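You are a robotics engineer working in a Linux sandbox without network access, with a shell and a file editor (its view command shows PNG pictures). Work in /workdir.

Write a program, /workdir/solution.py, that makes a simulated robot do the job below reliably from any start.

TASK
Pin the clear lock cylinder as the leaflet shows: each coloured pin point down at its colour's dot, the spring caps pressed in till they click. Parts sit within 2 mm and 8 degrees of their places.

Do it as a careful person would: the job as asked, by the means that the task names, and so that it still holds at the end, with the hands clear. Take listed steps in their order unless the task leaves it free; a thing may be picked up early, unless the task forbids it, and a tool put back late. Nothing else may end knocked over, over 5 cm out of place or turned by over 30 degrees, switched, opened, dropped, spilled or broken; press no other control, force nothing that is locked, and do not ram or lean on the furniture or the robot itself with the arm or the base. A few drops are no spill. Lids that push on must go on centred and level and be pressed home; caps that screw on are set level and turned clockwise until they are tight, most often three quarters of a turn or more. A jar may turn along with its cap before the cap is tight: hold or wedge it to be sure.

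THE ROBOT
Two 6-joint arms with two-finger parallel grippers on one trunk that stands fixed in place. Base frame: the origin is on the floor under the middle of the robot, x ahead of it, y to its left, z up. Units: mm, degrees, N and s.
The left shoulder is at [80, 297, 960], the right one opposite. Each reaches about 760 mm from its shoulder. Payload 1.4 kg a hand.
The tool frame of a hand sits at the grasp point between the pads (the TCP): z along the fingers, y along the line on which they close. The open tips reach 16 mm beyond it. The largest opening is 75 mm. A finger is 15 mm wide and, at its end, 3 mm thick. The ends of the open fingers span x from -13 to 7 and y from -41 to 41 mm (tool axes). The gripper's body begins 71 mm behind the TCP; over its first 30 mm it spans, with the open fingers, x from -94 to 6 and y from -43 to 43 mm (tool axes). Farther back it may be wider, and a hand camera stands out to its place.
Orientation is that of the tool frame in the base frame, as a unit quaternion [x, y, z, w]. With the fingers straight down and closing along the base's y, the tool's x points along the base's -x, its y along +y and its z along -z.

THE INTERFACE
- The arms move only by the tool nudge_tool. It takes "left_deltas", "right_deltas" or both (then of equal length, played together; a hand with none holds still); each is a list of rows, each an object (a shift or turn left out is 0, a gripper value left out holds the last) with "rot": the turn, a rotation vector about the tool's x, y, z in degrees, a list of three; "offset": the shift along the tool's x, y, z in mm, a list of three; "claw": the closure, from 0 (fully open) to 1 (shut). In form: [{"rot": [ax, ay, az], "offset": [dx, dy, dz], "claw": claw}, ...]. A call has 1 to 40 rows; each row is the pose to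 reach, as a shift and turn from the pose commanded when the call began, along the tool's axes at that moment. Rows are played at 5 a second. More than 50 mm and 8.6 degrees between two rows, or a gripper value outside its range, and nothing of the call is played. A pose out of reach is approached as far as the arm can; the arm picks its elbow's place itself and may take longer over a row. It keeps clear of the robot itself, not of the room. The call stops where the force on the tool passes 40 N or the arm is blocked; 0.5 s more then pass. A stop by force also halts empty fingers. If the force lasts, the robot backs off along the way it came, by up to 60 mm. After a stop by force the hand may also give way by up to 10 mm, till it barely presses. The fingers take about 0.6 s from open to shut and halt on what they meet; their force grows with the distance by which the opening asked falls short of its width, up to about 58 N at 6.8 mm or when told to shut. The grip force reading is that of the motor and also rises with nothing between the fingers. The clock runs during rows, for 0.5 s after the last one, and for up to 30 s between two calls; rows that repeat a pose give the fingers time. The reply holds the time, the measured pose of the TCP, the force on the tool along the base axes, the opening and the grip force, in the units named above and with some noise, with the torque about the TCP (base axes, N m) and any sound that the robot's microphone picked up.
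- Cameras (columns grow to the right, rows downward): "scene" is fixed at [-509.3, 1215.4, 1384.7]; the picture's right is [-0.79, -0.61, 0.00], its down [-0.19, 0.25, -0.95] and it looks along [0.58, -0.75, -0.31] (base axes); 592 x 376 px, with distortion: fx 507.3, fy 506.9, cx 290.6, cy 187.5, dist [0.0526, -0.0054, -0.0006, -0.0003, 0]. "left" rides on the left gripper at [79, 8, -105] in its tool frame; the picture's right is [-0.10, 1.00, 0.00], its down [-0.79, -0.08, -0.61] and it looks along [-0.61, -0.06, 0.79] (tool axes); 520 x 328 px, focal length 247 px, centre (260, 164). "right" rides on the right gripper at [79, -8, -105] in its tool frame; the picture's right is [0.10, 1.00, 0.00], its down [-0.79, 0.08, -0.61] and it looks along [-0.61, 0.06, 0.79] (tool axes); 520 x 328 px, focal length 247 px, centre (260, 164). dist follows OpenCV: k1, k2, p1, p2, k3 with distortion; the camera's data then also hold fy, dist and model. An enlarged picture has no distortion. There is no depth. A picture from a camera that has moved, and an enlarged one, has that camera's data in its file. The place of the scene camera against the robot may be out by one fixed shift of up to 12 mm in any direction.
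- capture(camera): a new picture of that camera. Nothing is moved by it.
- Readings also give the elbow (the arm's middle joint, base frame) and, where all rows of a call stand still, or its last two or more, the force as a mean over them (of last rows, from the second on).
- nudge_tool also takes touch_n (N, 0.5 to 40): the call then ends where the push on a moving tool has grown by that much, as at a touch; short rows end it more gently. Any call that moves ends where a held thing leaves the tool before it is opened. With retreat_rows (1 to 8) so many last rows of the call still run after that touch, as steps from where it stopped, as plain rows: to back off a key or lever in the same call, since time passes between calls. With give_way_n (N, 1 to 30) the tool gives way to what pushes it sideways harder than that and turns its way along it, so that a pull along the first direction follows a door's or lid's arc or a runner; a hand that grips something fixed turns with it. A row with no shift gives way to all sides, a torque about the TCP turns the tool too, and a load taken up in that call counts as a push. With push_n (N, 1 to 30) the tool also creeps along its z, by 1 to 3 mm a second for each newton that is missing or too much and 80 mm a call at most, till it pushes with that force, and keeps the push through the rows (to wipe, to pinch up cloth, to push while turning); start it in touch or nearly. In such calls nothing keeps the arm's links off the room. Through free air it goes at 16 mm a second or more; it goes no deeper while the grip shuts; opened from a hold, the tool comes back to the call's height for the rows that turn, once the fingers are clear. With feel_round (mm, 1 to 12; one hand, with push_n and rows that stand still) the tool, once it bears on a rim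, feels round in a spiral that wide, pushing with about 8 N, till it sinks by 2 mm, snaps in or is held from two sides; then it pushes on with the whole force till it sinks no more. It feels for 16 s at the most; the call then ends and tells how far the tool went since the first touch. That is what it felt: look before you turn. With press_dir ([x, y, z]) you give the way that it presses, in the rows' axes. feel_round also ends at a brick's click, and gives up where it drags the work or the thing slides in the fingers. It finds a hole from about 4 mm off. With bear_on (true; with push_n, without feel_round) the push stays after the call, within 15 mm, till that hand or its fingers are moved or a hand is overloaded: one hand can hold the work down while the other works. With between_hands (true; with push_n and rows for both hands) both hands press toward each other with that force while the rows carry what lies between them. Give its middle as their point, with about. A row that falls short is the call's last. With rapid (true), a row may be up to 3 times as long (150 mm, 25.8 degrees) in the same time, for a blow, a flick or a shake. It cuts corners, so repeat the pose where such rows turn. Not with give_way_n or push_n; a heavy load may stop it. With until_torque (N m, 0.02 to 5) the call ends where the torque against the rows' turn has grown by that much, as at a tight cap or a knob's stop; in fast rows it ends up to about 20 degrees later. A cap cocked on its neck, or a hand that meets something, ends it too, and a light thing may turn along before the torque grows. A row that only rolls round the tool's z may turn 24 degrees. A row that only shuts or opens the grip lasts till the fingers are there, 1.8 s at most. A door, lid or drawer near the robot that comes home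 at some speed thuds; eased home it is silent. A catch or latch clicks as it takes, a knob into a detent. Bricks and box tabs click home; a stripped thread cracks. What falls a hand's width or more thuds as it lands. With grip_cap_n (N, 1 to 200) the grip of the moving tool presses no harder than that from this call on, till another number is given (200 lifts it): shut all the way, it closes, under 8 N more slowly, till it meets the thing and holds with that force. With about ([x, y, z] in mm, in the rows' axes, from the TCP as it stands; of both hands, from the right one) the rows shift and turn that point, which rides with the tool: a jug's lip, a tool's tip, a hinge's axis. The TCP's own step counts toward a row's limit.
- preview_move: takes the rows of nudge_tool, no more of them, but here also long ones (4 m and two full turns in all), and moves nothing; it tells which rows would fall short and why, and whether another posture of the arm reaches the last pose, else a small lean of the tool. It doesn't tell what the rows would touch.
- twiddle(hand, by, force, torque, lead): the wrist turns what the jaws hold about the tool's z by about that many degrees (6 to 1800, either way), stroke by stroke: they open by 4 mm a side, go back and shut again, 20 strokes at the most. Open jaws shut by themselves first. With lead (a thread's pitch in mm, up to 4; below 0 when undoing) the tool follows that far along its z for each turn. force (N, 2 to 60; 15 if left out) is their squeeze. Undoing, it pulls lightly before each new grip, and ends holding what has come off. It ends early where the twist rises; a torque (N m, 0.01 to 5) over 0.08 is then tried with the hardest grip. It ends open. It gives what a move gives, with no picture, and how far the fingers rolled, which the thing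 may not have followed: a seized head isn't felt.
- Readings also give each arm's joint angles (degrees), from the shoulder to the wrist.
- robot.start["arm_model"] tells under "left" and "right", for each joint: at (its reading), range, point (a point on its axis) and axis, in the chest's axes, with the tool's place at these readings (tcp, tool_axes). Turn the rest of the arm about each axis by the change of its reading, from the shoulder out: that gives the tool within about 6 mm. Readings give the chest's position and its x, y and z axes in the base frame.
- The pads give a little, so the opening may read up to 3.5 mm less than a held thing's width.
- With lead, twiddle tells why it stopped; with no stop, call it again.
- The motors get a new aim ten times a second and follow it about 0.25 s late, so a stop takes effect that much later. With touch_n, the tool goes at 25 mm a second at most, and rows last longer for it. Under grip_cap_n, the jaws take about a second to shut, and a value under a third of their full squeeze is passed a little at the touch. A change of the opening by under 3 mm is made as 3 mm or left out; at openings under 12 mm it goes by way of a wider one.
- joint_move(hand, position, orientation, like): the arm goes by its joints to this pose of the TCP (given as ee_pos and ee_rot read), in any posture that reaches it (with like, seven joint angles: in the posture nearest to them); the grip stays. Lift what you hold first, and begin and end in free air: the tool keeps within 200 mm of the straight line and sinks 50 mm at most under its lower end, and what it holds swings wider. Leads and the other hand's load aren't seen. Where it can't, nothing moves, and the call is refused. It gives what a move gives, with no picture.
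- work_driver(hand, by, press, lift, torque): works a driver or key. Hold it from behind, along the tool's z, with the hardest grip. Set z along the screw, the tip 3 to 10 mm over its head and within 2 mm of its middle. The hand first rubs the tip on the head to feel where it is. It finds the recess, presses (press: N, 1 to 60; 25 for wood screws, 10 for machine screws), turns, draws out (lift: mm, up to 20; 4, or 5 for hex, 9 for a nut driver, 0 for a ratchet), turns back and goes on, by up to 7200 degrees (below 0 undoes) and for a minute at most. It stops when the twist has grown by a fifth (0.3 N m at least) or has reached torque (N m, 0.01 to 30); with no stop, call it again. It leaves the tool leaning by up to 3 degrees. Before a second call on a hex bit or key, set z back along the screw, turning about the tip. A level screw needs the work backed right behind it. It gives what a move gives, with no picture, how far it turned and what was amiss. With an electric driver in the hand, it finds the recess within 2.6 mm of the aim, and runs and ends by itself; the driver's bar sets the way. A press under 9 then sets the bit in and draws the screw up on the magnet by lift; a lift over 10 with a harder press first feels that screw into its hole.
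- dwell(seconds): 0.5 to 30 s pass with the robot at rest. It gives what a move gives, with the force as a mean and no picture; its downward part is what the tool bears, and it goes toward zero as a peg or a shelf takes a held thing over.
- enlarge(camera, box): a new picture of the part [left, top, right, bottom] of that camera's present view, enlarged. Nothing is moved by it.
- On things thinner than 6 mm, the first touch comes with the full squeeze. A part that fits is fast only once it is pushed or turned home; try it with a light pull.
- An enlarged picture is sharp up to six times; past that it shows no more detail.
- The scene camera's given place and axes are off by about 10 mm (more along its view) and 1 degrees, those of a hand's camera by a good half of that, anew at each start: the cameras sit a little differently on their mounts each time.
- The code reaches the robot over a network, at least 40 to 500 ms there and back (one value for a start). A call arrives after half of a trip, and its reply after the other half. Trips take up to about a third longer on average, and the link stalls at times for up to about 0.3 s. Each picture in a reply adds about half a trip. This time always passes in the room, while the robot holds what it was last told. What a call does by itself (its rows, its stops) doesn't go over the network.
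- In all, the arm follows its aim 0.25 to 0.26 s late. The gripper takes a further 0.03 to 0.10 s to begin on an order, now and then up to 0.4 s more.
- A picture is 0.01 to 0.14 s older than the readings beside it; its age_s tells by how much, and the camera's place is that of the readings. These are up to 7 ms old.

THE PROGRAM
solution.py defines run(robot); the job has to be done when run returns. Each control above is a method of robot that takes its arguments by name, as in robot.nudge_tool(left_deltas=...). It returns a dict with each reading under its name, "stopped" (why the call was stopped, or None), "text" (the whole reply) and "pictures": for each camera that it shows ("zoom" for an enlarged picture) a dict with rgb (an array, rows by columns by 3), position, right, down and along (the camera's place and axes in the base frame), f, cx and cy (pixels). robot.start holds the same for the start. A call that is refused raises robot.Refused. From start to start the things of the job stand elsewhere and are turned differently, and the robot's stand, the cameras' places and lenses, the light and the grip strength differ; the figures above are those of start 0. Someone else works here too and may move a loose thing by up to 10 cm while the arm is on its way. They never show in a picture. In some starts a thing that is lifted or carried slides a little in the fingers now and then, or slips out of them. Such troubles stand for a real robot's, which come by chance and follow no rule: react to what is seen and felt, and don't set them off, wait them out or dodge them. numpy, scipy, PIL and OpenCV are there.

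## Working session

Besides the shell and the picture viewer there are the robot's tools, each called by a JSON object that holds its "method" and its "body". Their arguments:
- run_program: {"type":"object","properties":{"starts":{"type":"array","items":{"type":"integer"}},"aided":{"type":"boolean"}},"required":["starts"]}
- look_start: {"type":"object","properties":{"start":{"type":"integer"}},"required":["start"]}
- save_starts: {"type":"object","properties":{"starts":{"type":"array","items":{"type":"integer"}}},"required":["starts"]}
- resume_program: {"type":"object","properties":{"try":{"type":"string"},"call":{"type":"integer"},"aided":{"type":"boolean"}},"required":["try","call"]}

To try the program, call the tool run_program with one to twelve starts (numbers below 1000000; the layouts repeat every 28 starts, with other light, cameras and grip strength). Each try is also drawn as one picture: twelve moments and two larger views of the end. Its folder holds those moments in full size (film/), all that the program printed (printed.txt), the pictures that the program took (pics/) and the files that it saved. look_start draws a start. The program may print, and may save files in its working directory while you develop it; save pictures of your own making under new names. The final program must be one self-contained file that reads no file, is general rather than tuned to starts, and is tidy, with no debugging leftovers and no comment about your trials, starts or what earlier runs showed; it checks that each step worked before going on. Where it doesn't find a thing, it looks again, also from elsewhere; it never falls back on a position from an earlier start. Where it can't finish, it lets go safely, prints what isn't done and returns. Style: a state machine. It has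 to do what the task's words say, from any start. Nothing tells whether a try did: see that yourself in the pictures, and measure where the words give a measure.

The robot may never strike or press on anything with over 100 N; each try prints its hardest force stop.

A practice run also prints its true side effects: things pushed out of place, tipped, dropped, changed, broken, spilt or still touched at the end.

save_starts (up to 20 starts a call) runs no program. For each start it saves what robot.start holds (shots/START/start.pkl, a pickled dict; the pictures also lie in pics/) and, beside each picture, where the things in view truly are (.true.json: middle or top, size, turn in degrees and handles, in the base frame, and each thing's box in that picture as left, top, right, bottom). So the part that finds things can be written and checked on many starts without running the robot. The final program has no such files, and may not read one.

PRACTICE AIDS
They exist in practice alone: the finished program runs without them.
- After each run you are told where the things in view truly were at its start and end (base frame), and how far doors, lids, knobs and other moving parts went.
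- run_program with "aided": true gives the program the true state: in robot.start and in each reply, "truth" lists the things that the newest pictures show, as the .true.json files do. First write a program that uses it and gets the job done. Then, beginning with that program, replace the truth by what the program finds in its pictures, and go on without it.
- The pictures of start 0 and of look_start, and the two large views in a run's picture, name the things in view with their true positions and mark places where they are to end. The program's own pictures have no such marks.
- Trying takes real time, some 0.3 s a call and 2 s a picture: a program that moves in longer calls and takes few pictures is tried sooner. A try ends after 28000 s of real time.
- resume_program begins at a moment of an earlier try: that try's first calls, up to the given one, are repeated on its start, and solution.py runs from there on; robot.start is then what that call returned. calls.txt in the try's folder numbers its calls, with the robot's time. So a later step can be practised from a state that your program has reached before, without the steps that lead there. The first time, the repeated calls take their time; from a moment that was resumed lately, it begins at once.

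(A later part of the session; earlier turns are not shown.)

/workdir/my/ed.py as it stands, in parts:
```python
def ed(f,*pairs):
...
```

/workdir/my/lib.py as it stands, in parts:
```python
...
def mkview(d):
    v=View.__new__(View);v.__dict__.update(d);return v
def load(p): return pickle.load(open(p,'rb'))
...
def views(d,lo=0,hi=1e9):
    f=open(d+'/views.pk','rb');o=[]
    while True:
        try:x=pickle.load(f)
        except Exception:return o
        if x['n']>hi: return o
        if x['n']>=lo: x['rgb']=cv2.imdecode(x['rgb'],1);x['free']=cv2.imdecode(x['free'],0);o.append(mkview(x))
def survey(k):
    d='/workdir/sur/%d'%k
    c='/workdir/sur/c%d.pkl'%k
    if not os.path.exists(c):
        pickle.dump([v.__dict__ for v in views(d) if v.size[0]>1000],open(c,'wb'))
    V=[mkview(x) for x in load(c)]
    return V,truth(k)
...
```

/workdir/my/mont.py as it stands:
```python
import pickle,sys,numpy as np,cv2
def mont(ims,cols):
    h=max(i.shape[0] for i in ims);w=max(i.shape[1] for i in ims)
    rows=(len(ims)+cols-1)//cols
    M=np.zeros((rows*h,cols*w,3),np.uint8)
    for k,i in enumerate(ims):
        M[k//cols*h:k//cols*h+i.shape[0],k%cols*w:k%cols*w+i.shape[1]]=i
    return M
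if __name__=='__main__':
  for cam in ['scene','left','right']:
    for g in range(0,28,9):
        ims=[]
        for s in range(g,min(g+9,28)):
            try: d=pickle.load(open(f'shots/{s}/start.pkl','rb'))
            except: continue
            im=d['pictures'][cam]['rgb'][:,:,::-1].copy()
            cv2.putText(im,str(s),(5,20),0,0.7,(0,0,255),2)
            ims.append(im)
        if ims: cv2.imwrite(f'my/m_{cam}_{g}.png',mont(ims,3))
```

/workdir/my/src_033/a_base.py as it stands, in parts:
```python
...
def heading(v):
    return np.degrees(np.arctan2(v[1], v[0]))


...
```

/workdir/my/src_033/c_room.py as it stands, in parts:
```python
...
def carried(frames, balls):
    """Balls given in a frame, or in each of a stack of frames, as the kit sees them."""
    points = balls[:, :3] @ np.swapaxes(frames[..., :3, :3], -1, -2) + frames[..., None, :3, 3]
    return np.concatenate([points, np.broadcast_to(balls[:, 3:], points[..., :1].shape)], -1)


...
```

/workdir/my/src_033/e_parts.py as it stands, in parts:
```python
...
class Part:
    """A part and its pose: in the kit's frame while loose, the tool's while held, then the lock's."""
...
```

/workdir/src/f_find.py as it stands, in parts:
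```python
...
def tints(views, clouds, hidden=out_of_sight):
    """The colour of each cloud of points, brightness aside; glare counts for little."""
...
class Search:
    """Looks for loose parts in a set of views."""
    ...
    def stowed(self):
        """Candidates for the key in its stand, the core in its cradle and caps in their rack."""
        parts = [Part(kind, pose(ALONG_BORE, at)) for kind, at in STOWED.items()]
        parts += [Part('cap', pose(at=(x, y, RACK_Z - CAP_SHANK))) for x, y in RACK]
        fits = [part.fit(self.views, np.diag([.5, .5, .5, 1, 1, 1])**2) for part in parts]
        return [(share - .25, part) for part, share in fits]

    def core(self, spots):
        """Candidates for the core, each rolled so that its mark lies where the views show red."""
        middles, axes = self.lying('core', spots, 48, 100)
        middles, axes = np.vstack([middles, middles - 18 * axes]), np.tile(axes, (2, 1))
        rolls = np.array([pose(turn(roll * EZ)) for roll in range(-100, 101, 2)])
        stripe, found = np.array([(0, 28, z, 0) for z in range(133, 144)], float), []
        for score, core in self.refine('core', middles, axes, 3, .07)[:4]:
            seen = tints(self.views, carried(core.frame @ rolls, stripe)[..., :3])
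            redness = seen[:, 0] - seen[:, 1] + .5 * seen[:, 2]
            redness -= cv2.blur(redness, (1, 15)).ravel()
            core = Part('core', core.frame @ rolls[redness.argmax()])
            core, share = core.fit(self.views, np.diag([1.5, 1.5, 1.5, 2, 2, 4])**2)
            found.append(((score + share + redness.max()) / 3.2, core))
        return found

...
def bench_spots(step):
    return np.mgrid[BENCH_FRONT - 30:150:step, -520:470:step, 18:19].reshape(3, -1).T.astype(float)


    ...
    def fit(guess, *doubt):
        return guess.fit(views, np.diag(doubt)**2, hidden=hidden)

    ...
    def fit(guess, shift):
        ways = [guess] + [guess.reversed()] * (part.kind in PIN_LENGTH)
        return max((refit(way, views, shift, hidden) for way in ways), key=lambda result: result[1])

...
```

```bash
cd /workdir; cat src/d_arm.py; cat my/lib.py
```

```text
# ---------------------------------------------------------------- one arm

STIFFNESS = np.radians([80, 80, 80, 12, 12, 12])       # N m for each degree of a joint
FRICTION = np.array([.26, .28, .4, .5, .5, .42])       # degrees by which a joint trails its aim
WEIGHT = dict(core=3., key=1.1)


class Trouble(Exception):
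    """A step did not work out."""


def read_camera(picture):
    axes = Rotation.from_matrix(np.array([picture[k] for k in ('right', 'down', 'along')]).T)
    return pose(axes.as_matrix(), picture['position'])


class Arm:
    """One arm with its camera: learns where the hand truly is and moves it in the kit's frame."""

    # What the arm's readings leave out: joint zeros, camera mount, shoulder place, sag,
    # play, and a remainder that fades as the joints move on.
    ZERO, MOUNT, SHOULDER, SAG, PLAY, REST = (slice(6 * k, 6 * k + 6) for k in range(6))
    USUAL = np.r_[np.zeros(18), 0, .05, .02, .5, .4, 0, -.17, -.05, 0, -.03, -.03, -.06, np.zeros(6)]
    DOUBT = np.r_[.6, .6, .6, 3, 3, 3, 5, 5, 6, 1, 1, 1, 15, 15, 15, .4, .4, 4,
                  .001, .05, .1, .3, .3, .001, .08, .03, .03, .04, .04, .04,
                  .12, .05, .05, .1, .1, .1]

    def __init__(self, robot, name):
        self.robot, self.name = robot, name
        self.side = 1 if name == 'left' else -1
        start = robot.start
        first_joint = np.array(start['arm_model'][name]['point'][0]) * (1, 1, 0)
        self.shoulder = pose(at=np.round(start['chest position']) + first_joint)
        self.in_kit = None
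        self.home = np.array([45 * self.side, 0, 100, 70, 0, 0.])
        self.errors, self.spread = self.USUAL.copy(), np.diag(self.DOUBT**2)
        self.way, self.lag, self.friction = np.zeros(6), np.zeros(6), FRICTION
        self.q = self.aim = self.joints(start)
        self.gap = start[name + '_finger_gap']
        self.reply = start
        self.mount = inv(self.read_pose(start)) @ read_camera(start['pictures'][name])
        self.wide = View(start['pictures'][name])
        self.knows_fingers = self.crept = False
        self.held = None                            # the part in the fingers, in the tool's frame
        self.lost = None                            # the last one, where it left them unasked
        self.shunned = []                           # poses of the tool in which a step has failed
        self.sounds = ''
        self.other = None

    # ---- readings

    def read_pose(self, reply):
        return pose(Rotation.from_quat(reply[self.name + '_ee_rot']).as_matrix(),
                    reply[self.name + '_ee_pos'])

    def joints(self, reply):
        """The joint angles, made finer by the tool's pose in the same reply."""
        a, s = reply[self.name + '_joint angles'], self.side
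        q = np.array([-s * a[0], a[1], a[3], a[4], s * (a[5] - 90), -s * a[6]])
        model, read = self.shoulder @ forward(q), self.read_pose(reply)
        weight = 1 / np.array([.08, .08, .08, .04, .04, .04])
        miss = weight * np.r_[read[:3, 3] - model[:3, 3], turn_of(read @ inv(model))]
        slopes = jacobian(q) * weight[:, None]
        return q + np.linalg.solve(slopes.T @ slopes + np.eye(6) / .035**2, slopes.T @ miss)

    def note(self, reply):
        q = self.joints(reply)
        moved = q - self.q
        self.way = np.clip(self.way + moved * (np.abs(moved) > .04) / .15, -1, 1)
        keep = np.ones(len(self.errors))
        keep[self.REST] = np.exp(-.003 - np.abs(moved) / 3 - np.abs(moved).max() / 20)
        self.errors = self.errors * keep
        self.spread = self.spread * np.outer(keep, keep) + np.diag((1 - keep**2) * self.DOUBT**2)
        self.q, self.gap, self.reply = q, reply[self.name + '_finger_gap'], reply
        self.sounds += str(reply.get('heard') or '')
        self.friction = FRICTION + (0, .07, 0, 0, 0, 0) * np.abs(gravity_torque(q))
        self.lag = self.aim + self.droop(q) - q

    def strain(self):
        """How far each joint is held off its aim, beyond what friction explains."""
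        return self.lag - np.clip(self.lag, -1.3 * self.friction, 1.3 * self.friction)

    def give(self, q, point, force):
        """How far the joints yield to a force (N, in the kit's axes) on a point of the tool."""
        return np.degrees(force @ self.root[:3, :3] @ jacobian(q, point)[:3]) / 1000 / STIFFNESS

    def droop(self, q):
        if self.held is None or self.held.small:
            return np.zeros(6)
        return self.give(q, self.held.middle, -WEIGHT[self.held.kind] * EZ)

    # ---- where the hand truly is

    def bent(self, q, errors, torque):
        return (q + errors[self.ZERO] + errors[self.SAG] * torque + errors[self.PLAY] * self.way
                + errors[self.REST] - .07 * self.strain())

    def camera(self, errors=None, torque=None):
        errors = self.errors if errors is None else errors
        torque = gravity_torque(self.q) if torque is None else torque
        return (self.in_kit @ twist(errors[self.SHOULDER]) @ forward(self.bent(self.q, errors, torque))
                @ self.mount @ twist(errors[self.MOUNT]))

    @property
    def root(self):
        return self.in_kit @ twist(self.errors[self.SHOULDER])

    @property
    def lens(self):
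        """The camera's pose in the tool's frame."""
        return self.mount @ twist(self.errors[self.MOUNT])

    def tool(self, q=None):
        """The true pose of the tool, now or at other joint readings."""
        q = self.q if q is None else q
        return self.root @ forward(self.bent(q, self.errors, gravity_torque(q)))

    def load(self):
        """The held part in the kit's frame."""
        return self.held.moved(self.tool())

    def solve(self, tool):
        """The joint readings at which the tool truly has a pose (roughly, for a stack of poses)."""
        q = inverse(inv(self.root) @ tool)
        near = q - self.errors[self.ZERO] if q.ndim == 1 and not np.isnan(q).any() else self.q
        return q - self.bent(0, self.errors, gravity_torque(near))

    def camera_slopes(self):
        torque = gravity_torque(self.q)
        back = inv(self.camera(torque=torque))
        steps = np.array([back @ self.camera(self.errors + .001 * e, torque)
                          for e in np.eye(len(self.errors))])
        return np.c_[steps[:, :3, 3], np.degrees(steps[:, (2, 0, 1), (1, 2, 0)])].T / .001

    def learn(self, seen, information):
        """Takes a camera pose, found with this much information, into the arm's errors."""
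        noise = inv(information + 1e-6 * np.eye(6)) + np.diag([.1, .1, .1, .02, .02, .02])**2
        before = self.errors
        for _ in range(3):
            slopes, step = self.camera_slopes(), inv(self.camera()) @ seen
            miss = np.r_[step[:3, 3], turn_of(step)]
            gain = self.spread @ slopes.T @ inv(slopes @ self.spread @ slopes.T + noise)
            self.errors = before + gain @ (miss + slopes @ (self.errors - before))
            if norm(miss) < 3:
                break
        self.spread = self.spread - gain @ slopes @ self.spread
        self.spread = (self.spread + self.spread.T) / 2

    # ---- looking

    def view_of(self, picture):
        self.crept |= stride(read_camera(picture), self.read_pose(self.reply) @ self.mount) > 2.3
        margin = 1 if self.knows_fingers else 8
        hidden = [apply(inv(self.lens), hull) for hull in hand_hulls(self.gap, margin)]
        return View(picture, None if self.in_kit is None else self.camera(), hidden)

    def snap(self):
        return self.view_of(self.robot.capture(camera=self.name)['pictures'][self.name])

    def enlarge(self, pixel, times):
        half = self.wide.size / times / 2
        middle = np.clip(pixel, half, self.wide.size - half)
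        box = np.rint(np.r_[middle - half, middle + half]).astype(int).tolist()
        return self.view_of(self.robot.enlarge(camera=self.name, box=box)['pictures']['zoom'])

    def panorama(self):
        """The whole view at twice the detail, put together from its enlarged quarters."""
        w, h = (self.wide.size // 2).tolist()
        tiles = [[self.robot.enlarge(camera=self.name, box=[x, y, x + w, y + h])['pictures']['zoom']
                  for x in (0, w)] for y in (0, h)]
        whole = joined(*[joined(upper['rgb'], lower['rgb']) for upper, lower in zip(*tiles)])
        return self.view_of(dict(tiles[0][0], rgb=whole))

    def close_up(self, point, span):
        """An enlarged view, span mm high, round a point."""
        wide = self.wide
        wide.camera = self.camera()
        return self.enlarge(wide.project(point), np.clip(wide.size[1] / span / wide.scale(point), 1.2, 6))

    def at_rest(self, take):
        """The views that take() returns, taken again if the arm has moved since its last readings."""
        for _ in range(3):
            self.crept = False
            views = take()
            if not self.crept:
                break
            self.note(self.robot.dwell(seconds=1))
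        return views

    def locate(self, views, rods=()):
        """Corrects the hand's place by views taken just now; tells whether they matched the kit."""
        slopes, camera = self.camera_slopes(), self.camera()
        spread = slopes @ self.spread @ slopes.T + np.diag([.15, .15, .15, .03, .03, .03])**2
        for widen, enough in ((1, .4), (12, .52)):
            x, information, self.match, lock = fit_camera(views, camera, spread * widen, rods, .3 * widen)
            if self.match > enough:
                break
        else:
            return False
        if widen > 1:
            self.spread[self.REST, self.REST] += widen * np.diag(self.DOUBT[self.REST]**2)
        unbiased = x + np.linalg.solve(information + 1e-3 * np.eye(6), inv(spread * widen) @ x)
        self.learn(camera @ twist(unbiased), information)
        Lock.frame = lock
        for view in views:
            view.camera = self.camera()
        return True

    def learn_fingers(self):
        """Finds how the camera sits on the hand from the fingers' outline, open and shut."""
        views = []
        for gap in (FULL_GAP, 20):
            self.grip(gap)
            views.append(self.enlarge((260, 185), 2.2))
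            views[-1].free[:], views[-1].gap = 1, self.gap
        spread = self.spread[self.MOUNT, self.MOUNT]
        x, information, self.match = fit_edges(
            views, lambda eye, x, view: finger_edges(view.gap),
            lambda x, view: inv(self.mount @ twist(self.errors[self.MOUNT] + x)), spread)
        if self.match > .5:
            noise = inv(information + 1e-6 * np.eye(6)) + np.diag([.3, .1, .3, .02, .02, .02])**2
            gain = self.spread[:, self.MOUNT] @ inv(spread + noise)
            self.errors = self.errors + self.spread[:, self.MOUNT] @ inv(spread) @ x
            self.spread = self.spread - gain @ self.spread[self.MOUNT]
            self.knows_fingers = True

    # ---- moving

    def anchor(self):
        """Makes the present pose the commanded one, so that the aim is known exactly."""
        here = self.shoulder @ forward(self.q)
        self.aim = self.q
        try:
            self.note(self.robot.joint_move(
                hand=self.name, position=here[:3, 3].tolist(),
                orientation=Rotation.from_matrix(here[:3, :3]).as_quat().tolist(),
                like=self.reply[self.name + '_joint angles']))
        except self.robot.Refused:
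            pass

    def play(self, aims, gap=None, **options):
        """Sends joint aims as rows, the fingers going to gap at the end; tells whether all were played."""
        aims = [row for a, b in zip([self.aim, *aims], aims)
                for row in np.linspace(a, b, 2 + int(stride(forward(a), forward(b)) / 45))[1:]]
        for first in range(0, len(aims), 40):
            batch, back = aims[first:first + 40], inv(forward(self.aim))
            steps = [back @ forward(aim) for aim in batch]
            rows = [dict(rot=turn_of(s).tolist(), offset=s[:3, 3].tolist()) for s in steps]
            if gap is not None and first + 40 >= len(aims):
                for row in rows[-3:]:
                    row['claw'] = float(np.clip(1 - gap / FULL_GAP, 0, 1))
            reply = self.robot.nudge_tool(**{self.name + '_deltas': rows}, **options)
            self.aim = batch[-1]
            self.note(reply)
            self.other.note(reply)
            cut_short = reply['stopped'] or 'short by' in reply['text']
            if cut_short:
                self.anchor()
            if self.held and self.gap < 2:
                self.lost, self.held = self.load(), None
                raise Trouble(f'the {self.lost.kind} slipped out of the fingers')
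            if cut_short:
                return False
        return True

    def follow(self, path, gap=None, push=np.zeros(6)):
        """Takes the joints along a path, aiming past it by what friction holds them back."""
        aims, at = [], self.q
        lead = np.clip(self.lag / self.friction, -.5, .5)
        path = np.array(path)
        moving = np.abs(path - at).max(0) > .03
        for k, q in enumerate(path):
            ahead = path[min(k + 1, len(path) - 1)] - at
            lead = np.where(moving & (np.abs(ahead) > .01), np.sign(ahead), lead)
            aims.append(q - self.droop(q) + lead * self.friction + push)
            at = q
        return self.play(aims, gap)

    def travel(self, *stations, gap=None, pace=30):
        """Goes by the joints through other joint readings, easing in and out."""
        corners = np.vstack([np.linspace(a, b, 7)[:-1] for a, b in zip([self.q, *stations], stations)]
                            + [stations[-1]])
        poses = [forward(q) for q in corners]
        gone = np.cumsum([0, *map(stride, poses, poses[1:])])
        marks = gone[-1] * eased(gone[-1] / pace)
        return self.follow(np.array([np.interp(marks, gone, joint) for joint in corners.T]).T, gap)

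    def route(self, goal, room):
        """Stations on a free way to other joint readings; room(q) is the clearance along a path."""
        ends = min(room(self.q[None])[0], 14), min(room(goal[None])[0], 14)
        best, widest = [goal], -np.inf
        for lift, lower, home in [(0, 0, 0), (40, 0, 0), (0, 40, 0), (40, 40, 0), (100, 40, 0),
                                  (40, 100, 0), (160, 0, 0), (0, 160, 0), (160, 50, 0),
                                  (50, 160, 0), (160, 160, 0), (160, 160, 1)]:
            stations = [*self.risen(self.q, lift), *[self.home] * home,
                        *self.risen(goal, lower)[::-1], goal]
            path = np.vstack([np.linspace(a, b, 3 + int(np.abs(a - b).max() / 2))
                              for a, b in zip([self.q, *stations], stations)])
            tips = np.array([forward(q)[:3, 3] for q in path])
            wanted = np.minimum(14, np.minimum(ends[0] - 1.5 + .1 * norm(tips - tips[0]),
                                               ends[1] - 1.5 + .1 * norm(tips - tips[-1])))
            spare = (room(path) - wanted).min()
            if spare > widest:
                best, widest = stations, spare
            if spare >= 0:
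                break
        if widest < -8:
            raise Trouble(f'no free way for the {self.name} hand')
        return best

    def risen(self, q, height):
        """Joint readings on the way up from others, drawing in where the arm is too short."""
        stations, tool = [], forward(q)
        for _ in range(0, height, 20):
            tool = shifted(tool, 20 * EZ)
            for _ in range(12):
                if joint_room(inverse(tool)) > 0:
                    q = inverse(tool)
                    break
                tool = shifted(tool, -4 * unit(tool[:3, 3] * (1, 1, 0)))
            else:
                q = np.clip(q - (0, 2.5, 0, 0, 0, 0), JOINT_LOW, JOINT_HIGH)
                tool = forward(q)
            stations.append(q)
        return stations

    def balls(self):
        """The whole arm as it stands, for the other arm to keep clear of."""
        return np.vstack([carried(self.tool(), hand_balls(self.gap)[-41:]),
                          carried(self.tool(), np.array([[-10, 0, -12, 22 + self.gap / 3]])),
                          link_balls(self.root, self.q)])

    def glide(self, goal, pace=12, gap=None, push=np.zeros(6)):
        """Takes the tool along a straight line to a pose."""
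        here = self.tool()
        rows = max(norm(goal[:3, 3] - here[:3, 3]) / pace, norm(turn_of(inv(here) @ goal)) / 4)
        path = [self.solve(between(here, goal, s)) for s in eased(rows)]
        if joint_room(np.array(path)).min() < -2.5:
            raise Trouble(f'the {self.name} hand cannot reach')
        return self.follow(path, gap, push)

    def miss(self, goal, point):
        here = self.tool()
        return np.r_[apply(goal, point) - apply(here, point), turn_of(goal @ inv(here))]

    def trim(self, goal, point=(0, 0, 0), within=(.6, .6, 1.2), turned=1.2, tries=6):
        """Works a point of the tool to its goal with the few joints that serve best.

        A joint at rest jumps when it breaks free, so each one that moves adds some scatter.
        """
        weight = 1 / np.r_[within, np.broadcast_to(turned, 3)]
        extra = np.zeros(6)
        for _ in range(tries):
            miss = self.miss(goal, point) * weight
            if np.abs(miss).max() < 1:
                return True
            axes = np.kron(np.eye(2), self.root[:3, :3])
            step = fewest_joints(axes @ jacobian(self.q, point) * weight[:, None], miss,
                                 .17 * self.friction)
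            before, way = self.q, np.sign(step)
            extra = np.where(extra * way > 0, extra, 0)
            resting = np.clip(self.lag, -.5 * self.friction, .5 * self.friction)
            aim = self.q - self.droop(self.q) + np.where(way, step + way * self.friction + extra, resting)
            if not self.play([aim - .5 * step, aim - .15 * step, aim]):
                return False
            extra += np.where((self.q - before) * way < .3 * np.abs(step), .2 * way * self.friction, 0)
        return np.abs(self.miss(goal, point) * weight).max() < 1

    def lean(self, rest, point, forces):
        """From the aim rest, leans a point of the tool on what it touches with each force in turn."""
        return self.play([rest + self.give(self.q, point, force) for force in forces])

    def grip(self, gap, force=200):
        self.play([self.aim], gap, grip_cap_n=force)


def stride(a, b):
    """The size of a step between two poses in mm, a degree counting as six."""
    return max(norm(a[:3, 3] - b[:3, 3]), 6 * norm(turn_of(inv(a) @ b)))


def eased(rows):
    """Shares of a way that would take so many rows at full pace, with a soft start and end."""
    count = int(np.ceil(rows)) + 3
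    speed = np.minimum(1, np.minimum(np.arange(1, count + 1) / 2.5, np.arange(count, 0, -1) / 4.5))
    return np.cumsum(speed) / speed.sum()


def fewest_joints(slopes, miss, scatter):
    """The joint step with the least expected miss, counting each moved joint's scatter."""
    best, least = None, np.inf
    for chosen in list(itertools.product((0, 1), repeat=6))[1:]:
        used = slopes * chosen
        step = np.linalg.solve(used.T @ used + .02 * np.eye(6), used.T @ miss)
        stuck = np.abs(step) < 1.2 * scatter
        cost = ((miss - used @ step)**2).sum() + ((used * scatter * (1 + stuck))**2).sum()
        if cost < least:
            best, least = step, cost
    return best


def sweeping(push, toward):
    """Forces that keep up a push while a sideways force grows, weaving from side to side."""
    share = np.linspace(0, 1, 13)[:, None]
    weave = .6 * np.sin(5 * np.pi * share) * np.cross(unit(push), toward)
    return [*(push + (.3 + .7 * share) * (toward + weave)), 1.5 * push, 1.5 * push]
import sys,os,pickle,glob,json,time
sys.path.insert(0,'/workdir/my')
from mont import mont
for _f in sorted(glob.glob('/workdir/src/[a-h]_*.py')):
    exec(compile(open(_f).read(),_f,'exec'))
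np.set_printoptions(precision=2,suppress=True,linewidth=220)
def mkview(d):
    v=View.__new__(View);v.__dict__.update(d);return v
def load(p): return pickle.load(open(p,'rb'))
def canvas(v,s=2): return cv2.resize(v.rgb[:,:,::-1].copy(),None,fx=s,fy=s,interpolation=cv2.INTER_CUBIC)
def dots(im,px,s=2,col=(0,255,0),r=1):
    for p in px:
        if np.abs(p).max()<1e4: cv2.circle(im,tuple(np.rint(((p+.5)*s-.5)*16).astype(int).tolist()),int(r*16),col,-1,cv2.LINE_AA,4)
def show(ims,cols,name='a'): cv2.imwrite('/workdir/my/%s.png'%name,mont(ims,cols))
def logs(d):
    f=open(d+'/log.pk','rb');o=[]
    while True:
        try:o.append(pickle.load(f))
        except Exception:return o
def ortho(views,o,u,w,ur,wr,s=4,step=10,gam=1):
    U,W=np.meshgrid(np.arange(ur[0],ur[1],1/s),np.arange(wr[1],wr[0],-1/s));P=np.array(o)+U[...,None]*u+W[...,None]*w
    im=np.zeros((*U.shape,3),np.uint8)
    for v in views:
        px=v.project(P);m=v.shows(px,0);im[m]=sample(v.rgb,px)[m][:,::-1]
    im=(255*(im/255.)**gam).astype(np.uint8)
    for a in range(-500,500,step):
        for b in range(-500,500,step):
            if ur[0]<=a<ur[1] and wr[0]<b<=wr[1]: cv2.drawMarker(im,(int((a-ur[0])*s),int((wr[1]-b)*s)),(255,255,0),0,4)
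        if ur[0]<=a<ur[1]: cv2.putText(im,str(a),(int((a-ur[0])*s)-8,10),0,.33,(255,100,0))
        if wr[0]<a<=wr[1]: cv2.putText(im,str(a),(0,int((wr[1]-a)*s)+3),0,.33,(255,100,0))
    return im
def overlay(v,parts,s=1,r=.7):
    im=canvas(v,s)
    for p in parts:
        rows=p.edges(apply(inv(p.frame),v.eye));P=apply(p.frame,rows[:,0]);P=P[~behind(P,v.eye,SCREENS)];dots(im,v.project(P),s,r=r)
    return im
def moves(d):
    Lg=logs(d);rb=type('R',(),dict(start=Lg[0][2]));A={n:Arm(rb,n) for n in('left','right')};out=dict(left=[],right=[])
    for i,(name,k,r) in enumerate(Lg):
        if name=='joint_move': a=A[k['hand']];a.aim=a.q;a.note(r)
        if name=='nudge_tool':
            for h,a in A.items():
                if h+'_deltas' in k:
                    aims=np.array([a.aim]+[inverse(forward(a.aim)@pose(turn(w['rot']),w['offset'])) for w in k[h+'_deltas']]);q0=a.q;a.aim=aims[-1];a.note(r)
                    out[h].append(dict(n=i,aims=aims,q0=q0,q=a.q,r=r))
    return out
def getarms(path):
    st,extra,n=load(path);arms=[]
    for d in st:
        a=Arm.__new__(Arm);a.__dict__.update(d);a.wide=mkview(d['wide']);a.__dict__.pop('droop',None);a.sounds='';a.shunned=[];a.held=None if d['held'] is None else Part(*d['held']);a.note(a.reply);arms.append(a)
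    arms[0].other,arms[1].other=arms[::-1]
    for a in arms: a.robot=type('R',(),dict(start=load('/workdir/shots/0/start.pkl')))
    return arms,extra
def views(d,lo=0,hi=1e9):
    f=open(d+'/views.pk','rb');o=[]
    while True:
        try:x=pickle.load(f)
        except Exception:return o
        if x['n']>hi: return o
        if x['n']>=lo: x['rgb']=cv2.imdecode(x['rgb'],1);x['free']=cv2.imdecode(x['free'],0);o.append(mkview(x))
def survey(k):
    d='/workdir/sur/%d'%k
    c='/workdir/sur/c%d.pkl'%k
    if not os.path.exists(c):
        pickle.dump([v.__dict__ for v in views(d) if v.size[0]>1000],open(c,'wb'))
    V=[mkview(x) for x in load(c)]
    return V,truth(k)
def truth(k):
    T={}
    for t in load('/workdir/sur/%d/ck_sur.pkl'%k)[1]: T[t['name'],tuple(t['centre'])]=t
    for f in glob.glob('/workdir/shots/%d/pics/*.true.json'%k)+glob.glob('/workdir/shots/%d/*.true.json'%k):
        J=json.load(open(f));J=J if isinstance(J,list) else J.get('things',[])
        for t in J:
            if 'centre' in t and not any(t['name']==n and norm(np.subtract(c,t['centre']))<4 for n,c in T): T[t['name'],tuple(t['centre'])]=t
    T=list(T.values());key=[t for t in T if 'giant' in t['name']][0]
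    o=np.array([key['centre'][0]-82,key['centre'][1]+181,740])
    kind=lambda n:{'cylinder':'core','giant':'key','spring':'cap'}.get(n.split()[0],n.split()[0])
    return [dict(t,at=np.array(t['centre'])-o,kind=kind(t['name'])) for t in T]
def crop(v,P,span=50,n=100):
    w=unit(P-v.eye);r=unit(np.cross(w,EZ) if abs(w[2])<.999 else EX);d=np.cross(w,r)
    g=(np.arange(n)-n/2+.5)*span/n;G=P+g[None,:,None]*r+g[:,None,None]*d
    return sample(v.rgb,v.project(G))[:,:,::-1].copy()
def world(k):
    arms,_=getarms('/workdir/sur/%d/ck_sur.pkl'%k)
    P=[Part(kind,f) for s,kind,f in load('/workdir/sur/w%d.pkl'%k)]
    if k==11:
        P=[p for p in P if norm(p.middle-(-171,62,12))>5]+[Part.at('cap',(-163,58,15),unit([-.75,.5,-.41]))]
    return arms,P
class _U(pickle.Unpickler):
    def persistent_load(s,i): return globals().get(i)
def jl(run,n,name=''):
    j,n,name,Lock.frame=_U(open(sorted(glob.glob('/workdir/runs/%s/ck/%04d_*%s'%(run,n,name)))[0],'rb')).load();return j
def cks(run): return [(int(os.path.basename(f)[:4]),os.path.basename(f)[9:],f) for f in sorted(glob.glob('/workdir/runs/%s/ck/*'%run))]
def jf(f):
    j,n,name,Lock.frame=_U(open(f,'rb')).load();return j
def overlay(v,parts,s=1,r=.7):
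    im=canvas(v,s)
    for p in parts:
        rows=p.edges(apply(inv(p.frame),v.eye));P=apply(p.frame,rows[:,0]);px=v.project(P[~screened(P,v.eye)]);dots(im,px[v.shows(px)],s,r=r)
    return im
```

```bash
cd /workdir; export OMP_NUM_THREADS=1 OPENBLAS_NUM_THREADS=1; df -h /workdir | tail -1; ls runs | tail -25; cat > my/core.py <<'E'
exec(open('/workdir/my/lib.py').read())
cv2.setNumThreads(1)
def sviews(run):
    f=open('runs/'+run+'/views.pk','rb');V=[]
    while len(V)<11:
        try:x=pickle.load(f)
        except Exception:break
        if x['size'][0]>1000: x['rgb']=cv2.imdecode(x['rgb'],1);x['free']=cv2.imdecode(x['free'],0);V.append(mkview(x))
    return V
if __name__=='__main__':
  for a in sys.argv[1:]:
    V=survey(int(a))[0] if a.isdigit() else sviews(a)
    if len(V)<3: continue
    S=Search(V);co=bench_spots(6)
    c=[x for x in S.stowed() if x[1].kind=='core']+S.core(co[co[:,1]<-40])
    print(a,len(V),' | '.join('%.2f (%.0f,%.0f,%.0f h%.0f r%.0f)'%(s,*p.middle,heading(p.axis),np.degrees(np.arcsin(p.frame[2,0]))) for s,p in sorted(c,key=lambda e:-e[0])[:4]),flush=True)
E
(timeout 560 python3 my/core.py $(ls runs | grep '^03[45]_') > my/o1.txt &  timeout 560 python3 my/core.py $(seq 0 27) > my/o2.txt; wait); cat my/o1.txt my/o2.txt
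```

```text
/dev/vda        252G   14G   68G  17% /
032_start10
032_start12
032_start13
032_start18
032_start4
032_start6
033_start10
034_start1
034_start10
034_start18
034_start22
034_start3
034_start4
035_start33
035_start35
035_start36
035_start37
035_start39
035_start43
035_start44
035_start45
035_start48
035_start51
035_start52
035_start55
034_start1 11 0.23 (-186,-200,10 h-89 r-25) | 0.21 (-187,-123,17 h88 r-16) | 0.20 (-187,-213,18 h89 r20) | 0.17 (-140,-188,42 h-180 r75)
034_start10 11 0.21 (-79,-66,32 h180 r41) | 0.19 (-160,-62,24 h-89 r-74) | 0.17 (-165,-51,34 h-0 r-58) | 0.15 (-110,-53,33 h-90 r-71)
034_start18 11 0.26 (-11,-173,44 h-163 r1) | 0.26 (-11,-172,45 h-163 r1) | 0.26 (-10,-178,38 h-164 r1) | 0.16 (-164,-71,34 h0 r12)
034_start22 11 0.42 (-11,-260,38 h-156 r0) | 0.24 (-178,-275,28 h-92 r-54) | 0.20 (7,-252,37 h24 r-22) | 0.20 (-28,-267,39 h-156 r-80)
034_start3 11 0.27 (-105,-204,40 h-90 r0) | 0.24 (87,-47,36 h-91 r37) | 0.24 (86,-34,38 h-91 r-72) | 0.23 (88,-51,35 h-89 r37)
034_start4 11 0.31 (-39,-236,39 h73 r1) | 0.22 (-81,-281,41 h180 r-76) | 0.21 (-83,-282,37 h-179 r-69) | 0.16 (-83,-279,33 h3 r44)
035_start33 11 0.50 (-19,-245,37 h125 r-1) | 0.31 (-93,-140,40 h-55 r1) | 0.29 (-93,-140,41 h-55 r1) | 0.23 (-29,-230,37 h125 r74)
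035_start35 11 0.35 (-16,-261,36 h-92 r-0) | 0.23 (-15,-386,31 h92 r-3) | 0.19 (-17,-279,36 h-92 r3) | 0.19 (-16,-278,35 h-92 r-2)
035_start36 11 0.42 (14,-245,38 h73 r0) | 0.25 (52,-123,41 h-107 r-0) | 0.18 (19,-228,38 h73 r-9) | 0.17 (40,-379,28 h91 r-22)
035_start37 3 0.18 (71,-325,23 h-172 r-79) | 0.18 (123,-320,26 h179 r-66) | 0.16 (124,-300,39 h-180 r16) | 0.16 (124,-305,36 h-180 r14)
035_start39 11 0.51 (-105,-204,40 h-90 r0) | 0.44 (-105,-204,40 h-90 r0) | 0.21 (-105,-222,40 h-90 r-14) | 0.20 (-105,-206,40 h90 r-43)
035_start43 11 0.50 (-105,-204,40 h-90 r-0) | 0.41 (-105,-204,40 h-90 r-0) | 0.40 (-105,-204,40 h-90 r-0) | 0.23 (-105,-222,40 h-90 r28)
035_start44 11 0.40 (-48,-277,38 h-170 r0) | 0.17 (-66,-280,38 h-171 r-34) | 0.17 (-34,-275,37 h10 r-35) | 0.16 (51,-328,21 h0 r-54)
035_start45 11 0.44 (-12,-244,38 h58 r1) | 0.23 (-21,-259,37 h-122 r25) | 0.21 (-24,-263,37 h-122 r49) | 0.20 (-2,-229,38 h58 r-3)
035_start48 11 0.44 (-105,-204,40 h-90 r0) | 0.42 (-105,-204,40 h-90 r0) | 0.30 (-106,-332,41 h89 r0) | 0.21 (-105,-222,40 h-90 r40)
035_start51 5 0.54 (-105,-204,40 h-90 r-0) | 0.41 (-105,-204,40 h-90 r-0) | 0.38 (-99,-214,33 h-91 r-1) | 0.37 (-104,-204,39 h-91 r0)
035_start52 11 0.38 (-35,-280,38 h10 r-0) | 0.22 (46,-385,31 h-87 r-14) | 0.19 (45,-383,30 h93 r-49) | 0.18 (-49,-282,37 h-170 r-0)
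035_start55 11 0.44 (-127,-197,35 h-170 r0) | 0.20 (-112,-194,35 h10 r46) | 0.19 (-144,-200,35 h-170 r-11) | 0.18 (-127,-197,35 h10 r54)
0 11 0.46 (-81,-459,28 h166 r-12) | 0.29 (-69,-465,23 h-18 r-3) | 0.25 (-65,-468,14 h-14 r-4) | 0.22 (-71,-467,14 h164 r-30)
1 11 0.42 (-21,-260,38 h21 r-0) | 0.28 (99,-215,41 h-160 r0) | 0.19 (-4,-254,38 h21 r68) | 0.16 (-19,-259,38 h-160 r68)
2 11 0.42 (-127,-276,36 h178 r-0) | 0.31 (-255,-274,34 h-0 r-0) | 0.20 (-144,-275,36 h178 r-81) | 0.19 (-134,-31,32 h-91 r-88)
3 11 0.45 (-58,-268,38 h-159 r2) | 0.22 (-74,-275,38 h-159 r-10) | 0.21 (-43,-263,38 h21 r-50) | 0.14 (-259,-329,26 h1 r-67)
4 11 0.46 (-39,-236,38 h73 r0) | 0.24 (-44,-251,38 h-107 r22) | 0.22 (-39,-234,38 h-107 r-79) | 0.20 (-45,-253,37 h73 r76)
5 11 0.47 (-19,-245,38 h125 r-1) | 0.33 (-18,-246,37 h126 r-1) | 0.23 (-29,-230,38 h125 r85) | 0.21 (-29,-230,38 h125 r85)
6 11 0.41 (-5,-240,38 h-109 r0) | 0.19 (0,-225,37 h71 r77) | 0.18 (-134,-45,34 h-90 r83) | 0.17 (-134,-53,34 h-90 r19)
7 11 0.42 (-16,-261,36 h-92 r0) | 0.25 (-16,-259,34 h-90 r-3) | 0.23 (-15,-276,32 h-90 r-7) | 0.20 (-16,-243,36 h-92 r73)
8 11 0.48 (14,-245,38 h73 r0) | 0.30 (52,-123,41 h-107 r-0) | 0.25 (8,-263,37 h72 r81) | 0.23 (19,-228,38 h73 r32)
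9 11 0.40 (-105,-204,40 h-90 r0) | 0.37 (-105,-204,41 h-90 r0) | 0.18 (-106,-223,38 h-91 r-13) | 0.13 (-110,-63,33 h-88 r41)
10 11 0.39 (-70,-283,37 h-9 r-0) | 0.22 (-85,-281,37 h171 r-80) | 0.18 (73,-373,20 h-90 r-0) | 0.13 (-109,-63,38 h-90 r55)
11 11 0.51 (-105,-204,40 h-90 r-0) | 0.42 (-105,-204,40 h-90 r-0) | 0.23 (-105,-222,40 h-90 r-8) | 0.20 (-105,-207,41 h90 r72)
12 11 0.47 (-26,-316,34 h89 r0) | 0.21 (-25,-298,36 h89 r-70) | 0.17 (-135,-41,32 h92 r79) | 0.17 (94,-355,22 h89 r-39)
13 11 0.47 (-105,-204,40 h-90 r-0) | 0.41 (-105,-204,40 h-90 r-0) | 0.22 (-105,-222,40 h-90 r-13) | 0.18 (-105,-189,40 h90 r29)
14 11 0.38 (31,-268,36 h-91 r0) | 0.18 (-134,-24,31 h-90 r-69) | 0.17 (-134,-43,31 h-90 r88) | 0.17 (-134,-68,31 h-90 r-9)
15 11 0.45 (-105,-204,40 h-90 r-0) | 0.42 (-105,-204,40 h-90 r-0) | 0.21 (-105,-222,40 h-90 r-21) | 0.19 (-105,-207,40 h90 r-51)
16 11 0.47 (-48,-277,38 h-170 r-0) | 0.22 (-32,-275,37 h10 r-76) | 0.21 (-31,-275,37 h-170 r22) | 0.20 (-66,-280,38 h-170 r8)
17 11 0.48 (-12,-244,38 h58 r1) | 0.28 (-20,-257,37 h-122 r-47) | 0.26 (-10,-242,38 h-122 r-47) | 0.24 (-22,-259,37 h58 r-45)
18 11 0.43 (-134,-209,37 h16 r-1) | 0.28 (-11,-173,43 h-164 r1) | 0.19 (-117,-204,38 h16 r59) | 0.18 (-134,-209,37 h-164 r83)
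19 11 0.46 (-105,-204,40 h-90 r0) | 0.41 (-105,-204,40 h-90 r0) | 0.20 (-105,-222,40 h-90 r-16) | 0.18 (-105,-209,40 h90 r-47)
20 11 0.55 (-105,-204,40 h-90 r-0) | 0.46 (-105,-204,40 h-90 r-0) | 0.23 (-105,-222,40 h-90 r-17) | 0.18 (-105,-193,40 h-90 r-88)
21 11 0.49 (-105,-204,40 h-90 r0) | 0.43 (-105,-204,40 h-90 r0) | 0.22 (-105,-222,40 h-90 r19) | 0.21 (-105,-189,40 h90 r-45)
22 11 0.39 (-12,-258,38 h-156 r-0) | 0.18 (65,-375,25 h90 r11) | 0.14 (-47,-325,23 h-2 r-89) | 0.13 (57,-326,24 h-0 r64)
23 11 0.52 (-105,-204,40 h-90 r0) | 0.20 (-105,-189,40 h90 r-47) | 0.19 (-105,-224,39 h-90 r-13) | 0.19 (-137,-68,41 h-90 r-7)
24 11 0.44 (-35,-280,38 h10 r-0) | 0.19 (-51,-283,37 h-170 r-45) | 0.16 (95,-285,35 h179 r34) | 0.15 (83,-333,25 h178 r87)
25 11 0.42 (-125,-285,36 h150 r0) | 0.21 (-140,-277,36 h150 r-80) | 0.20 (-113,-293,36 h-30 r9) | 0.20 (-230,-216,32 h-34 r7)
26 11 0.41 (17,-234,37 h-96 r0) | 0.21 (15,-252,38 h-96 r14) | 0.18 (17,-234,37 h84 r-70) | 0.14 (-81,-280,37 h179 r-44)
27 11 0.41 (-127,-197,35 h-170 r-0) | 0.17 (-145,-200,35 h-170 r31) | 0.17 (-112,-194,35 h10 r36) | 0.16 (-110,-194,35 h-170 r21)
```

```bash
cd /workdir; export OMP_NUM_THREADS=1 OPENBLAS_NUM_THREADS=1; cat my/ed.py my/s.sh my/o.sh my/m.py; cat > my/core2.py <<'E'
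__name__='x'
exec(open('/workdir/my/core.py').read())
for a in sys.argv[1:]:
    V=survey(int(a))[0] if a.isdigit() else sviews(a)
    S=Search(V);co=bench_spots(6)
    for seed in range(6):
        S.rng=np.random.default_rng(seed)
        c=S.core(co[co[:,1]<-40])
        print(a,len(V),' | '.join('%.2f (%.0f,%.0f,%.0f h%.0f r%.0f)'%(s,*p.middle,heading(p.axis),np.degrees(np.arcsin(p.frame[2,0]))) for s,p in sorted(c,key=lambda e:-e[0])[:4]),flush=True)
E
(timeout 560 python3 my/core2.py 035_start35 14 > my/o1.txt &  timeout 560 python3 my/core2.py 035_start52 26 > my/o2.txt; wait); cat my/o1.txt my/o2.txt
```

```text
def ed(f,*pairs):
    f='/workdir/src/'+f if '/' not in f else f
    s=open(f).read()
    for a,b in zip(pairs[::2],pairs[1::2]):
        if isinstance(a,tuple):
            i=s.index(a[0]);j=len(s) if a[1] is None else s.index(a[1],i);s=s[:i]+b+s[j:]
        else:
            assert s.count(a)==1,(f,s.count(a),a)
            s=s.replace(a,b)
    open(f,'w').write(s)
#!/bin/bash
for d in /workdir/runs/$1_start*; do echo "== $(basename $d) $(tail -1 $d/out.txt)"; awk '/^#[0-9]+/{n=$1} /Setback|Not done|pinned|STOP|REFUSED|Error|heard: [^s]/{print n, substr($0,1,150)}' $d/out.txt; done
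#!/bin/bash
# o.sh run from to [width]
awk -v a=$2 -v b=$3 '/^#[0-9]+/{n=substr($1,2)+0} n>=a&&n<=b' /workdir/runs/$1/out.txt | cut -c1-${4:-170} | sed 's/  */ /g'
import sys,cv2,glob
sys.path.insert(0,'/workdir/my')
from mont import mont
# m.py out cols scale files...
out,cols,sc=sys.argv[1],int(sys.argv[2]),float(sys.argv[3])
ims=[]
for f in sys.argv[4:]:
    im=cv2.imread(f)
    if sc!=1: im=cv2.resize(im,None,fx=sc,fy=sc,interpolation=cv2.INTER_AREA if sc<1 else cv2.INTER_CUBIC)
    cv2.putText(im,f.split('/')[-1][:-4],(3,13),0,0.45,(0,0,255),1)
    ims.append(im)
cv2.imwrite('/workdir/my/'+out+'.png',mont(ims,cols))
035_start35 11 0.35 (-16,-261,36 h-92 r-0) | 0.23 (-15,-386,31 h92 r-3) | 0.19 (-17,-279,36 h-92 r3) | 0.19 (-16,-278,35 h-92 r-2)
035_start35 11 0.35 (-16,-261,36 h-92 r-0) | 0.24 (-14,-385,29 h92 r-3) | 0.19 (-17,-279,36 h-92 r3) | 0.19 (-17,-273,36 h-92 r-1)
035_start35 11 0.34 (-16,-261,36 h-92 r-0) | 0.23 (-14,-385,29 h92 r-3) | 0.19 (-17,-280,37 h-92 r3) | 0.17 (-29,-386,22 h91 r34)
035_start35 11 0.35 (-16,-261,36 h-92 r-0) | 0.20 (-10,-386,16 h91 r2) | 0.19 (-17,-279,36 h-92 r3) | 0.16 (-29,-387,19 h92 r26)
035_start35 11 0.35 (-16,-261,36 h-92 r-0) | 0.26 (-16,-261,36 h-92 r-1) | 0.23 (-15,-386,32 h92 r-3) | 0.19 (-16,-278,35 h-92 r2)
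035_start35 11 0.35 (-16,-261,36 h-92 r-0) | 0.19 (-12,-385,22 h92 r-1) | 0.19 (-17,-279,36 h-92 r3) | 0.16 (-29,-386,22 h91 r35)
14 11 0.38 (31,-268,36 h-91 r0) | 0.18 (-134,-24,31 h-90 r-69) | 0.17 (-134,-43,31 h-90 r88) | 0.17 (-134,-68,31 h-90 r-9)
14 11 0.37 (31,-268,36 h-91 r0) | 0.23 (30,-286,36 h-92 r18) | 0.18 (-134,-50,29 h-90 r-79) | 0.18 (-134,-35,31 h-90 r-22)
14 11 0.38 (31,-268,36 h-91 r0) | 0.23 (30,-286,36 h-92 r19) | 0.19 (-134,-24,31 h-90 r-69) | 0.18 (-134,-35,31 h-90 r-22)
14 11 0.37 (31,-268,36 h-91 r0) | 0.23 (30,-286,36 h-92 r18) | 0.17 (-134,-53,31 h90 r12) | 0.16 (-134,-64,31 h-90 r20)
14 11 0.37 (31,-268,36 h-91 r0) | 0.23 (30,-286,36 h-92 r19) | 0.18 (-134,-35,31 h-90 r26) | 0.18 (-134,-49,31 h-90 r23)
14 11 0.37 (31,-268,36 h-91 r0) | 0.23 (30,-286,36 h-92 r18) | 0.17 (-134,-53,31 h90 r1) | 0.17 (-134,-62,31 h-90 r32)
035_start52 11 0.38 (-35,-280,38 h10 r-0) | 0.22 (46,-385,31 h-87 r-14) | 0.19 (45,-383,30 h93 r-49) | 0.18 (-49,-282,37 h-170 r-0)
035_start52 11 0.38 (-35,-280,38 h10 r-0) | 0.16 (-15,-276,38 h10 r80) | 0.15 (100,-255,37 h-84 r54) | 0.14 (-47,-282,34 h-170 r-6)
035_start52 11 0.38 (-35,-280,38 h10 r-0) | 0.22 (46,-389,33 h93 r-8) | 0.18 (-49,-282,37 h-170 r-1) | 0.14 (96,-257,44 h-82 r53)
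035_start52 11 0.38 (-35,-280,38 h10 r-0) | 0.18 (-49,-282,37 h-170 r6) | 0.15 (100,-255,37 h-84 r54) | 0.15 (-111,-67,30 h-90 r51)
035_start52 11 0.38 (-35,-280,38 h10 r-0) | 0.18 (-50,-283,37 h-170 r-0) | 0.14 (98,-256,41 h-87 r47) | 0.14 (-111,-67,30 h-90 r-66)
035_start52 11 0.38 (-35,-280,38 h10 r-0) | 0.21 (46,-385,31 h-87 r-13) | 0.18 (-50,-283,37 h-170 r-0) | 0.15 (99,-254,36 h-85 r50)
26 11 0.41 (17,-234,37 h-96 r0) | 0.21 (15,-252,38 h-96 r14) | 0.18 (17,-234,37 h84 r-70) | 0.14 (-81,-280,37 h179 r-44)
26 11 0.41 (17,-234,37 h-96 r0) | 0.21 (15,-252,38 h-96 r8) | 0.17 (17,-234,37 h84 r-76) | 0.15 (-79,-280,37 h180 r-42)
26 11 0.41 (17,-234,37 h-96 r0) | 0.21 (15,-252,38 h-96 r14) | 0.17 (17,-234,37 h84 r-70) | 0.14 (-79,-280,36 h179 r7)
26 11 0.41 (17,-234,37 h-96 r0) | 0.21 (15,-252,38 h-96 r8) | 0.18 (17,-234,37 h84 r-76) | 0.15 (-79,-280,38 h180 r-41)
26 11 0.41 (17,-234,37 h-96 r0) | 0.21 (15,-252,38 h-96 r8) | 0.18 (17,-234,37 h84 r-70) | 0.13 (-79,-280,36 h179 r7)
26 11 0.41 (17,-234,37 h-96 r0) | 0.30 (3,-362,42 h84 r-0) | 0.21 (15,-252,38 h-96 r8) | 0.15 (-79,-280,37 h180 r-42)
```

```bash
cd /workdir; export OMP_NUM_THREADS=1 OPENBLAS_NUM_THREADS=1; python3 - <<'E'
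exec(open('my/ed.py').read())
ed('f_find.py',("            seen = tints(self.views, carried(core.frame @ rolls","            found.append(((score + share"),
'''            for _ in range(2):
                seen = tints(self.views, carried(core.frame @ rolls, stripe)[..., :3])
                redness = seen[:, 0] - seen[:, 1] + .5 * seen[:, 2]
                redness -= cv2.blur(redness, (1, 15)).ravel()
                core = Part('core', core.frame @ rolls[redness.argmax()])
                core, share = core.fit(self.views, np.diag([1.5, 1.5, 1.5, 2, 2, 4])**2)
''')
E
my/s.sh 035 | grep -A6 -E 'start(48|55)'; my/s.sh 034 | grep -A6 -E 'start(22|10)'; grep -h -E 'LOOSE' runs/035_start48/out.txt | head -3 | cut -c1-900;  grep -h -E 'LOOSE' runs/035_start55/out.txt | head -3 | cut -c1-900
```

```text
== 035_start48 calls 803 real 2379 cpu 241
#314 Setback: the driver is not where it was seen
#475 Setback: the driver lies otherwise than was thought
#490 Setback: the fingers missed the driver
#494 Setback: the driver lies otherwise than was thought
#560 Setback: a cap did not click
#573 Setback: a cap did not click
--
== 035_start55 calls 729 real 2363 cpu 166
#283 Setback: the purple lies otherwise than was thought
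#379 Setback: the driver is not where it was seen
#653 Setback: a cap did not click
#681 Setback: the cap cannot be put in place as it is held
#728 The cylinder is pinned.
== 034_start10 calls 1210 real 2026 cpu 179
#433 Setback: the yellow is not where it was seen
#1209 The cylinder is pinned.
== 034_start18 calls 1327 real 1850 cpu 209
#834 Setback: no green is found within reach
#1008 #1008 STOP None ["left hand out of reach, approached as far as the arm can: row 28 (row 28: the arm would meet the robot's body; short by 4.0 mm and 3
#1008 Setback: the left arm was stopped on its way
--
== 034_start22 calls 1408 real 2106 cpu 185
#784 Setback: the driver is not where it was seen
#956 Setback: the driver lies otherwise than was thought
#1407 The cylinder is pinned.
== 034_start3 calls 1192 real 2084 cpu 173
#259 Setback: the cap is not where it was seen
#962 #962 STOP stopped in row 8 (right hand): the held thing left the tool; the commanded pose is now the measured one []
#105 LOOSE {} cap(-121.9,34.1,30.7 h-91 t0) cap(-121.9,76.0,30.6 h70 t0) cap(-121.9,-91.9,30.7 h-132 t0) cap(-152.2,7.3,18.1 h-91 t84) purple(-60.0,185.0,28.2 h-89 t0) yellow(-156.0,235.0,22.1 h172 t0) key(82.1,-181.4,45.2 [-0.4 -0.2 -0. ]) blue(-60.1,239.9,26.7 h77 t0) cap(-183.6,-68.3,7.1 h107 t84) red(-124.0,370.9,9.6 h139 t0) green(-158.0,173.0,23.6 h161 t0) driver(-9.1,234.5,17.1 h-1 t89) core(-104.9,-204.1,40.4 [-0.3 -0.1 -0. ]) driver(-7.0,200.0,21.2 h-79 t0) orange(-62.2,386.9,14.1 h12 t0) driver(-21.9,266.0,21.1 h-172 t0) cap(-168.2,103.2,6.9 h-91 t83) driver(72.9,212.0,21.3 h-58 t0) driver(31.9,261.0,21.2 h-52 t0) driver(83.0,239.9,21.2 h-49 t0)
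#311 LOOSE {} cap(-121.9,34.1,30.7 h-91 t0) cap(-121.9,76.0,30.6 h70 t0) cap(-121.9,-91.9,30.7 h-132 t0) cap(-152.2,7.3,18.1 h-91 t84) cap(-183.6,-68.3,7.1 h107 t84) driver(-9.1,234.5,17.1 h-1 t89) driver(-7.0,200.0,21.2 h-79 t0) driver(-21.9,266.0,21.1 h-172 t0) cap(-168.2,103.2,6.9 h-91 t83) driver(72.9,212.0,21.3 h-58 t0) driver(31.9,261.0,21.2 h-52 t0) driver(83.0,239.9,21.2 h-49 t0)
#332 LOOSE {} cap(-121.9,34.1,30.7 h-91 t0) cap(-121.9,76.0,30.6 h70 t0) cap(-121.9,-91.9,30.7 h-132 t0) cap(-152.2,7.3,18.1 h-91 t84) cap(-183.6,-68.3,7.1 h107 t84) driver(-9.1,234.5,17.1 h-1 t89) driver(-21.9,266.0,21.1 h-172 t0) cap(-168.2,103.2,6.9 h-91 t83) driver(72.9,212.0,21.3 h-58 t0) driver(31.9,261.0,21.2 h-52 t0) driver(83.0,239.9,21.2 h-49 t0) driver(5.4,145.0,17.0 h101 t89)
#106 LOOSE {} cap(-121.7,-92.2,30.7 h166 t0) cap(-121.7,-50.2,30.6 h-141 t0) cap(-121.9,-8.1,31.0 h45 t0) cap(-121.8,33.9,30.6 h-93 t0) cap(-121.8,75.9,30.8 h174 t0) key(82.5,-181.5,44.4 [-0.2 -0.3 -0.1]) cap(-148.6,112.5,18.3 h-80 t84) blue(-40.1,251.0,26.7 h6 t0) driver(56.1,394.0,10.1 h-115 t0) green(-96.0,186.0,23.7 h-24 t0) purple(-53.3,222.1,23.4 h-96 t111) orange(-52.0,322.0,25.0 h-1 t0) red(-117.9,294.9,20.7 h-164 t0) yellow(-158.9,271.0,22.1 h169 t0) core(-126.8,-196.6,35.4 [ -0.4   0.2 -80. ]) driver(119.1,239.9,21.1 h-30 t0) driver(51.1,221.9,21.1 h84 t0) driver(-4.0,185.0,21.1 h72 t0) driver(94.1,339.0,21.1 h-41 t0) driver(77.2,167.0,21.1 h-68 t0)
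#284 LOOSE {} cap(-121.7,-92.2,30.7 h166 t0) cap(-121.7,-50.2,30.6 h-141 t0) cap(-121.9,-8.1,31.0 h45 t0) cap(-121.8,33.9,30.6 h-93 t0) cap(-121.8,75.9,30.8 h174 t0) cap(-148.6,112.5,18.3 h-80 t84) driver(56.1,394.0,10.1 h-115 t0) purple(-53.8,218.6,22.9 h83 t68) driver(119.1,239.9,21.1 h-30 t0) driver(51.1,221.9,21.1 h84 t0) driver(-4.0,185.0,21.1 h72 t0) driver(94.1,339.0,21.1 h-41 t0) driver(77.2,167.0,21.1 h-68 t0)
#309 LOOSE {} cap(-121.7,-92.2,30.7 h166 t0) cap(-121.7,-50.2,30.6 h-141 t0) cap(-121.9,-8.1,31.0 h45 t0) cap(-121.8,33.9,30.6 h-93 t0) cap(-121.8,75.9,30.8 h174 t0) cap(-148.6,112.5,18.3 h-80 t84) driver(56.1,394.0,10.1 h-115 t0) driver(119.1,239.9,21.1 h-30 t0) driver(51.1,221.9,21.1 h84 t0) driver(-4.0,185.0,21.1 h72 t0) driver(94.1,339.0,21.1 h-41 t0) driver(77.2,167.0,21.1 h-68 t0)
```

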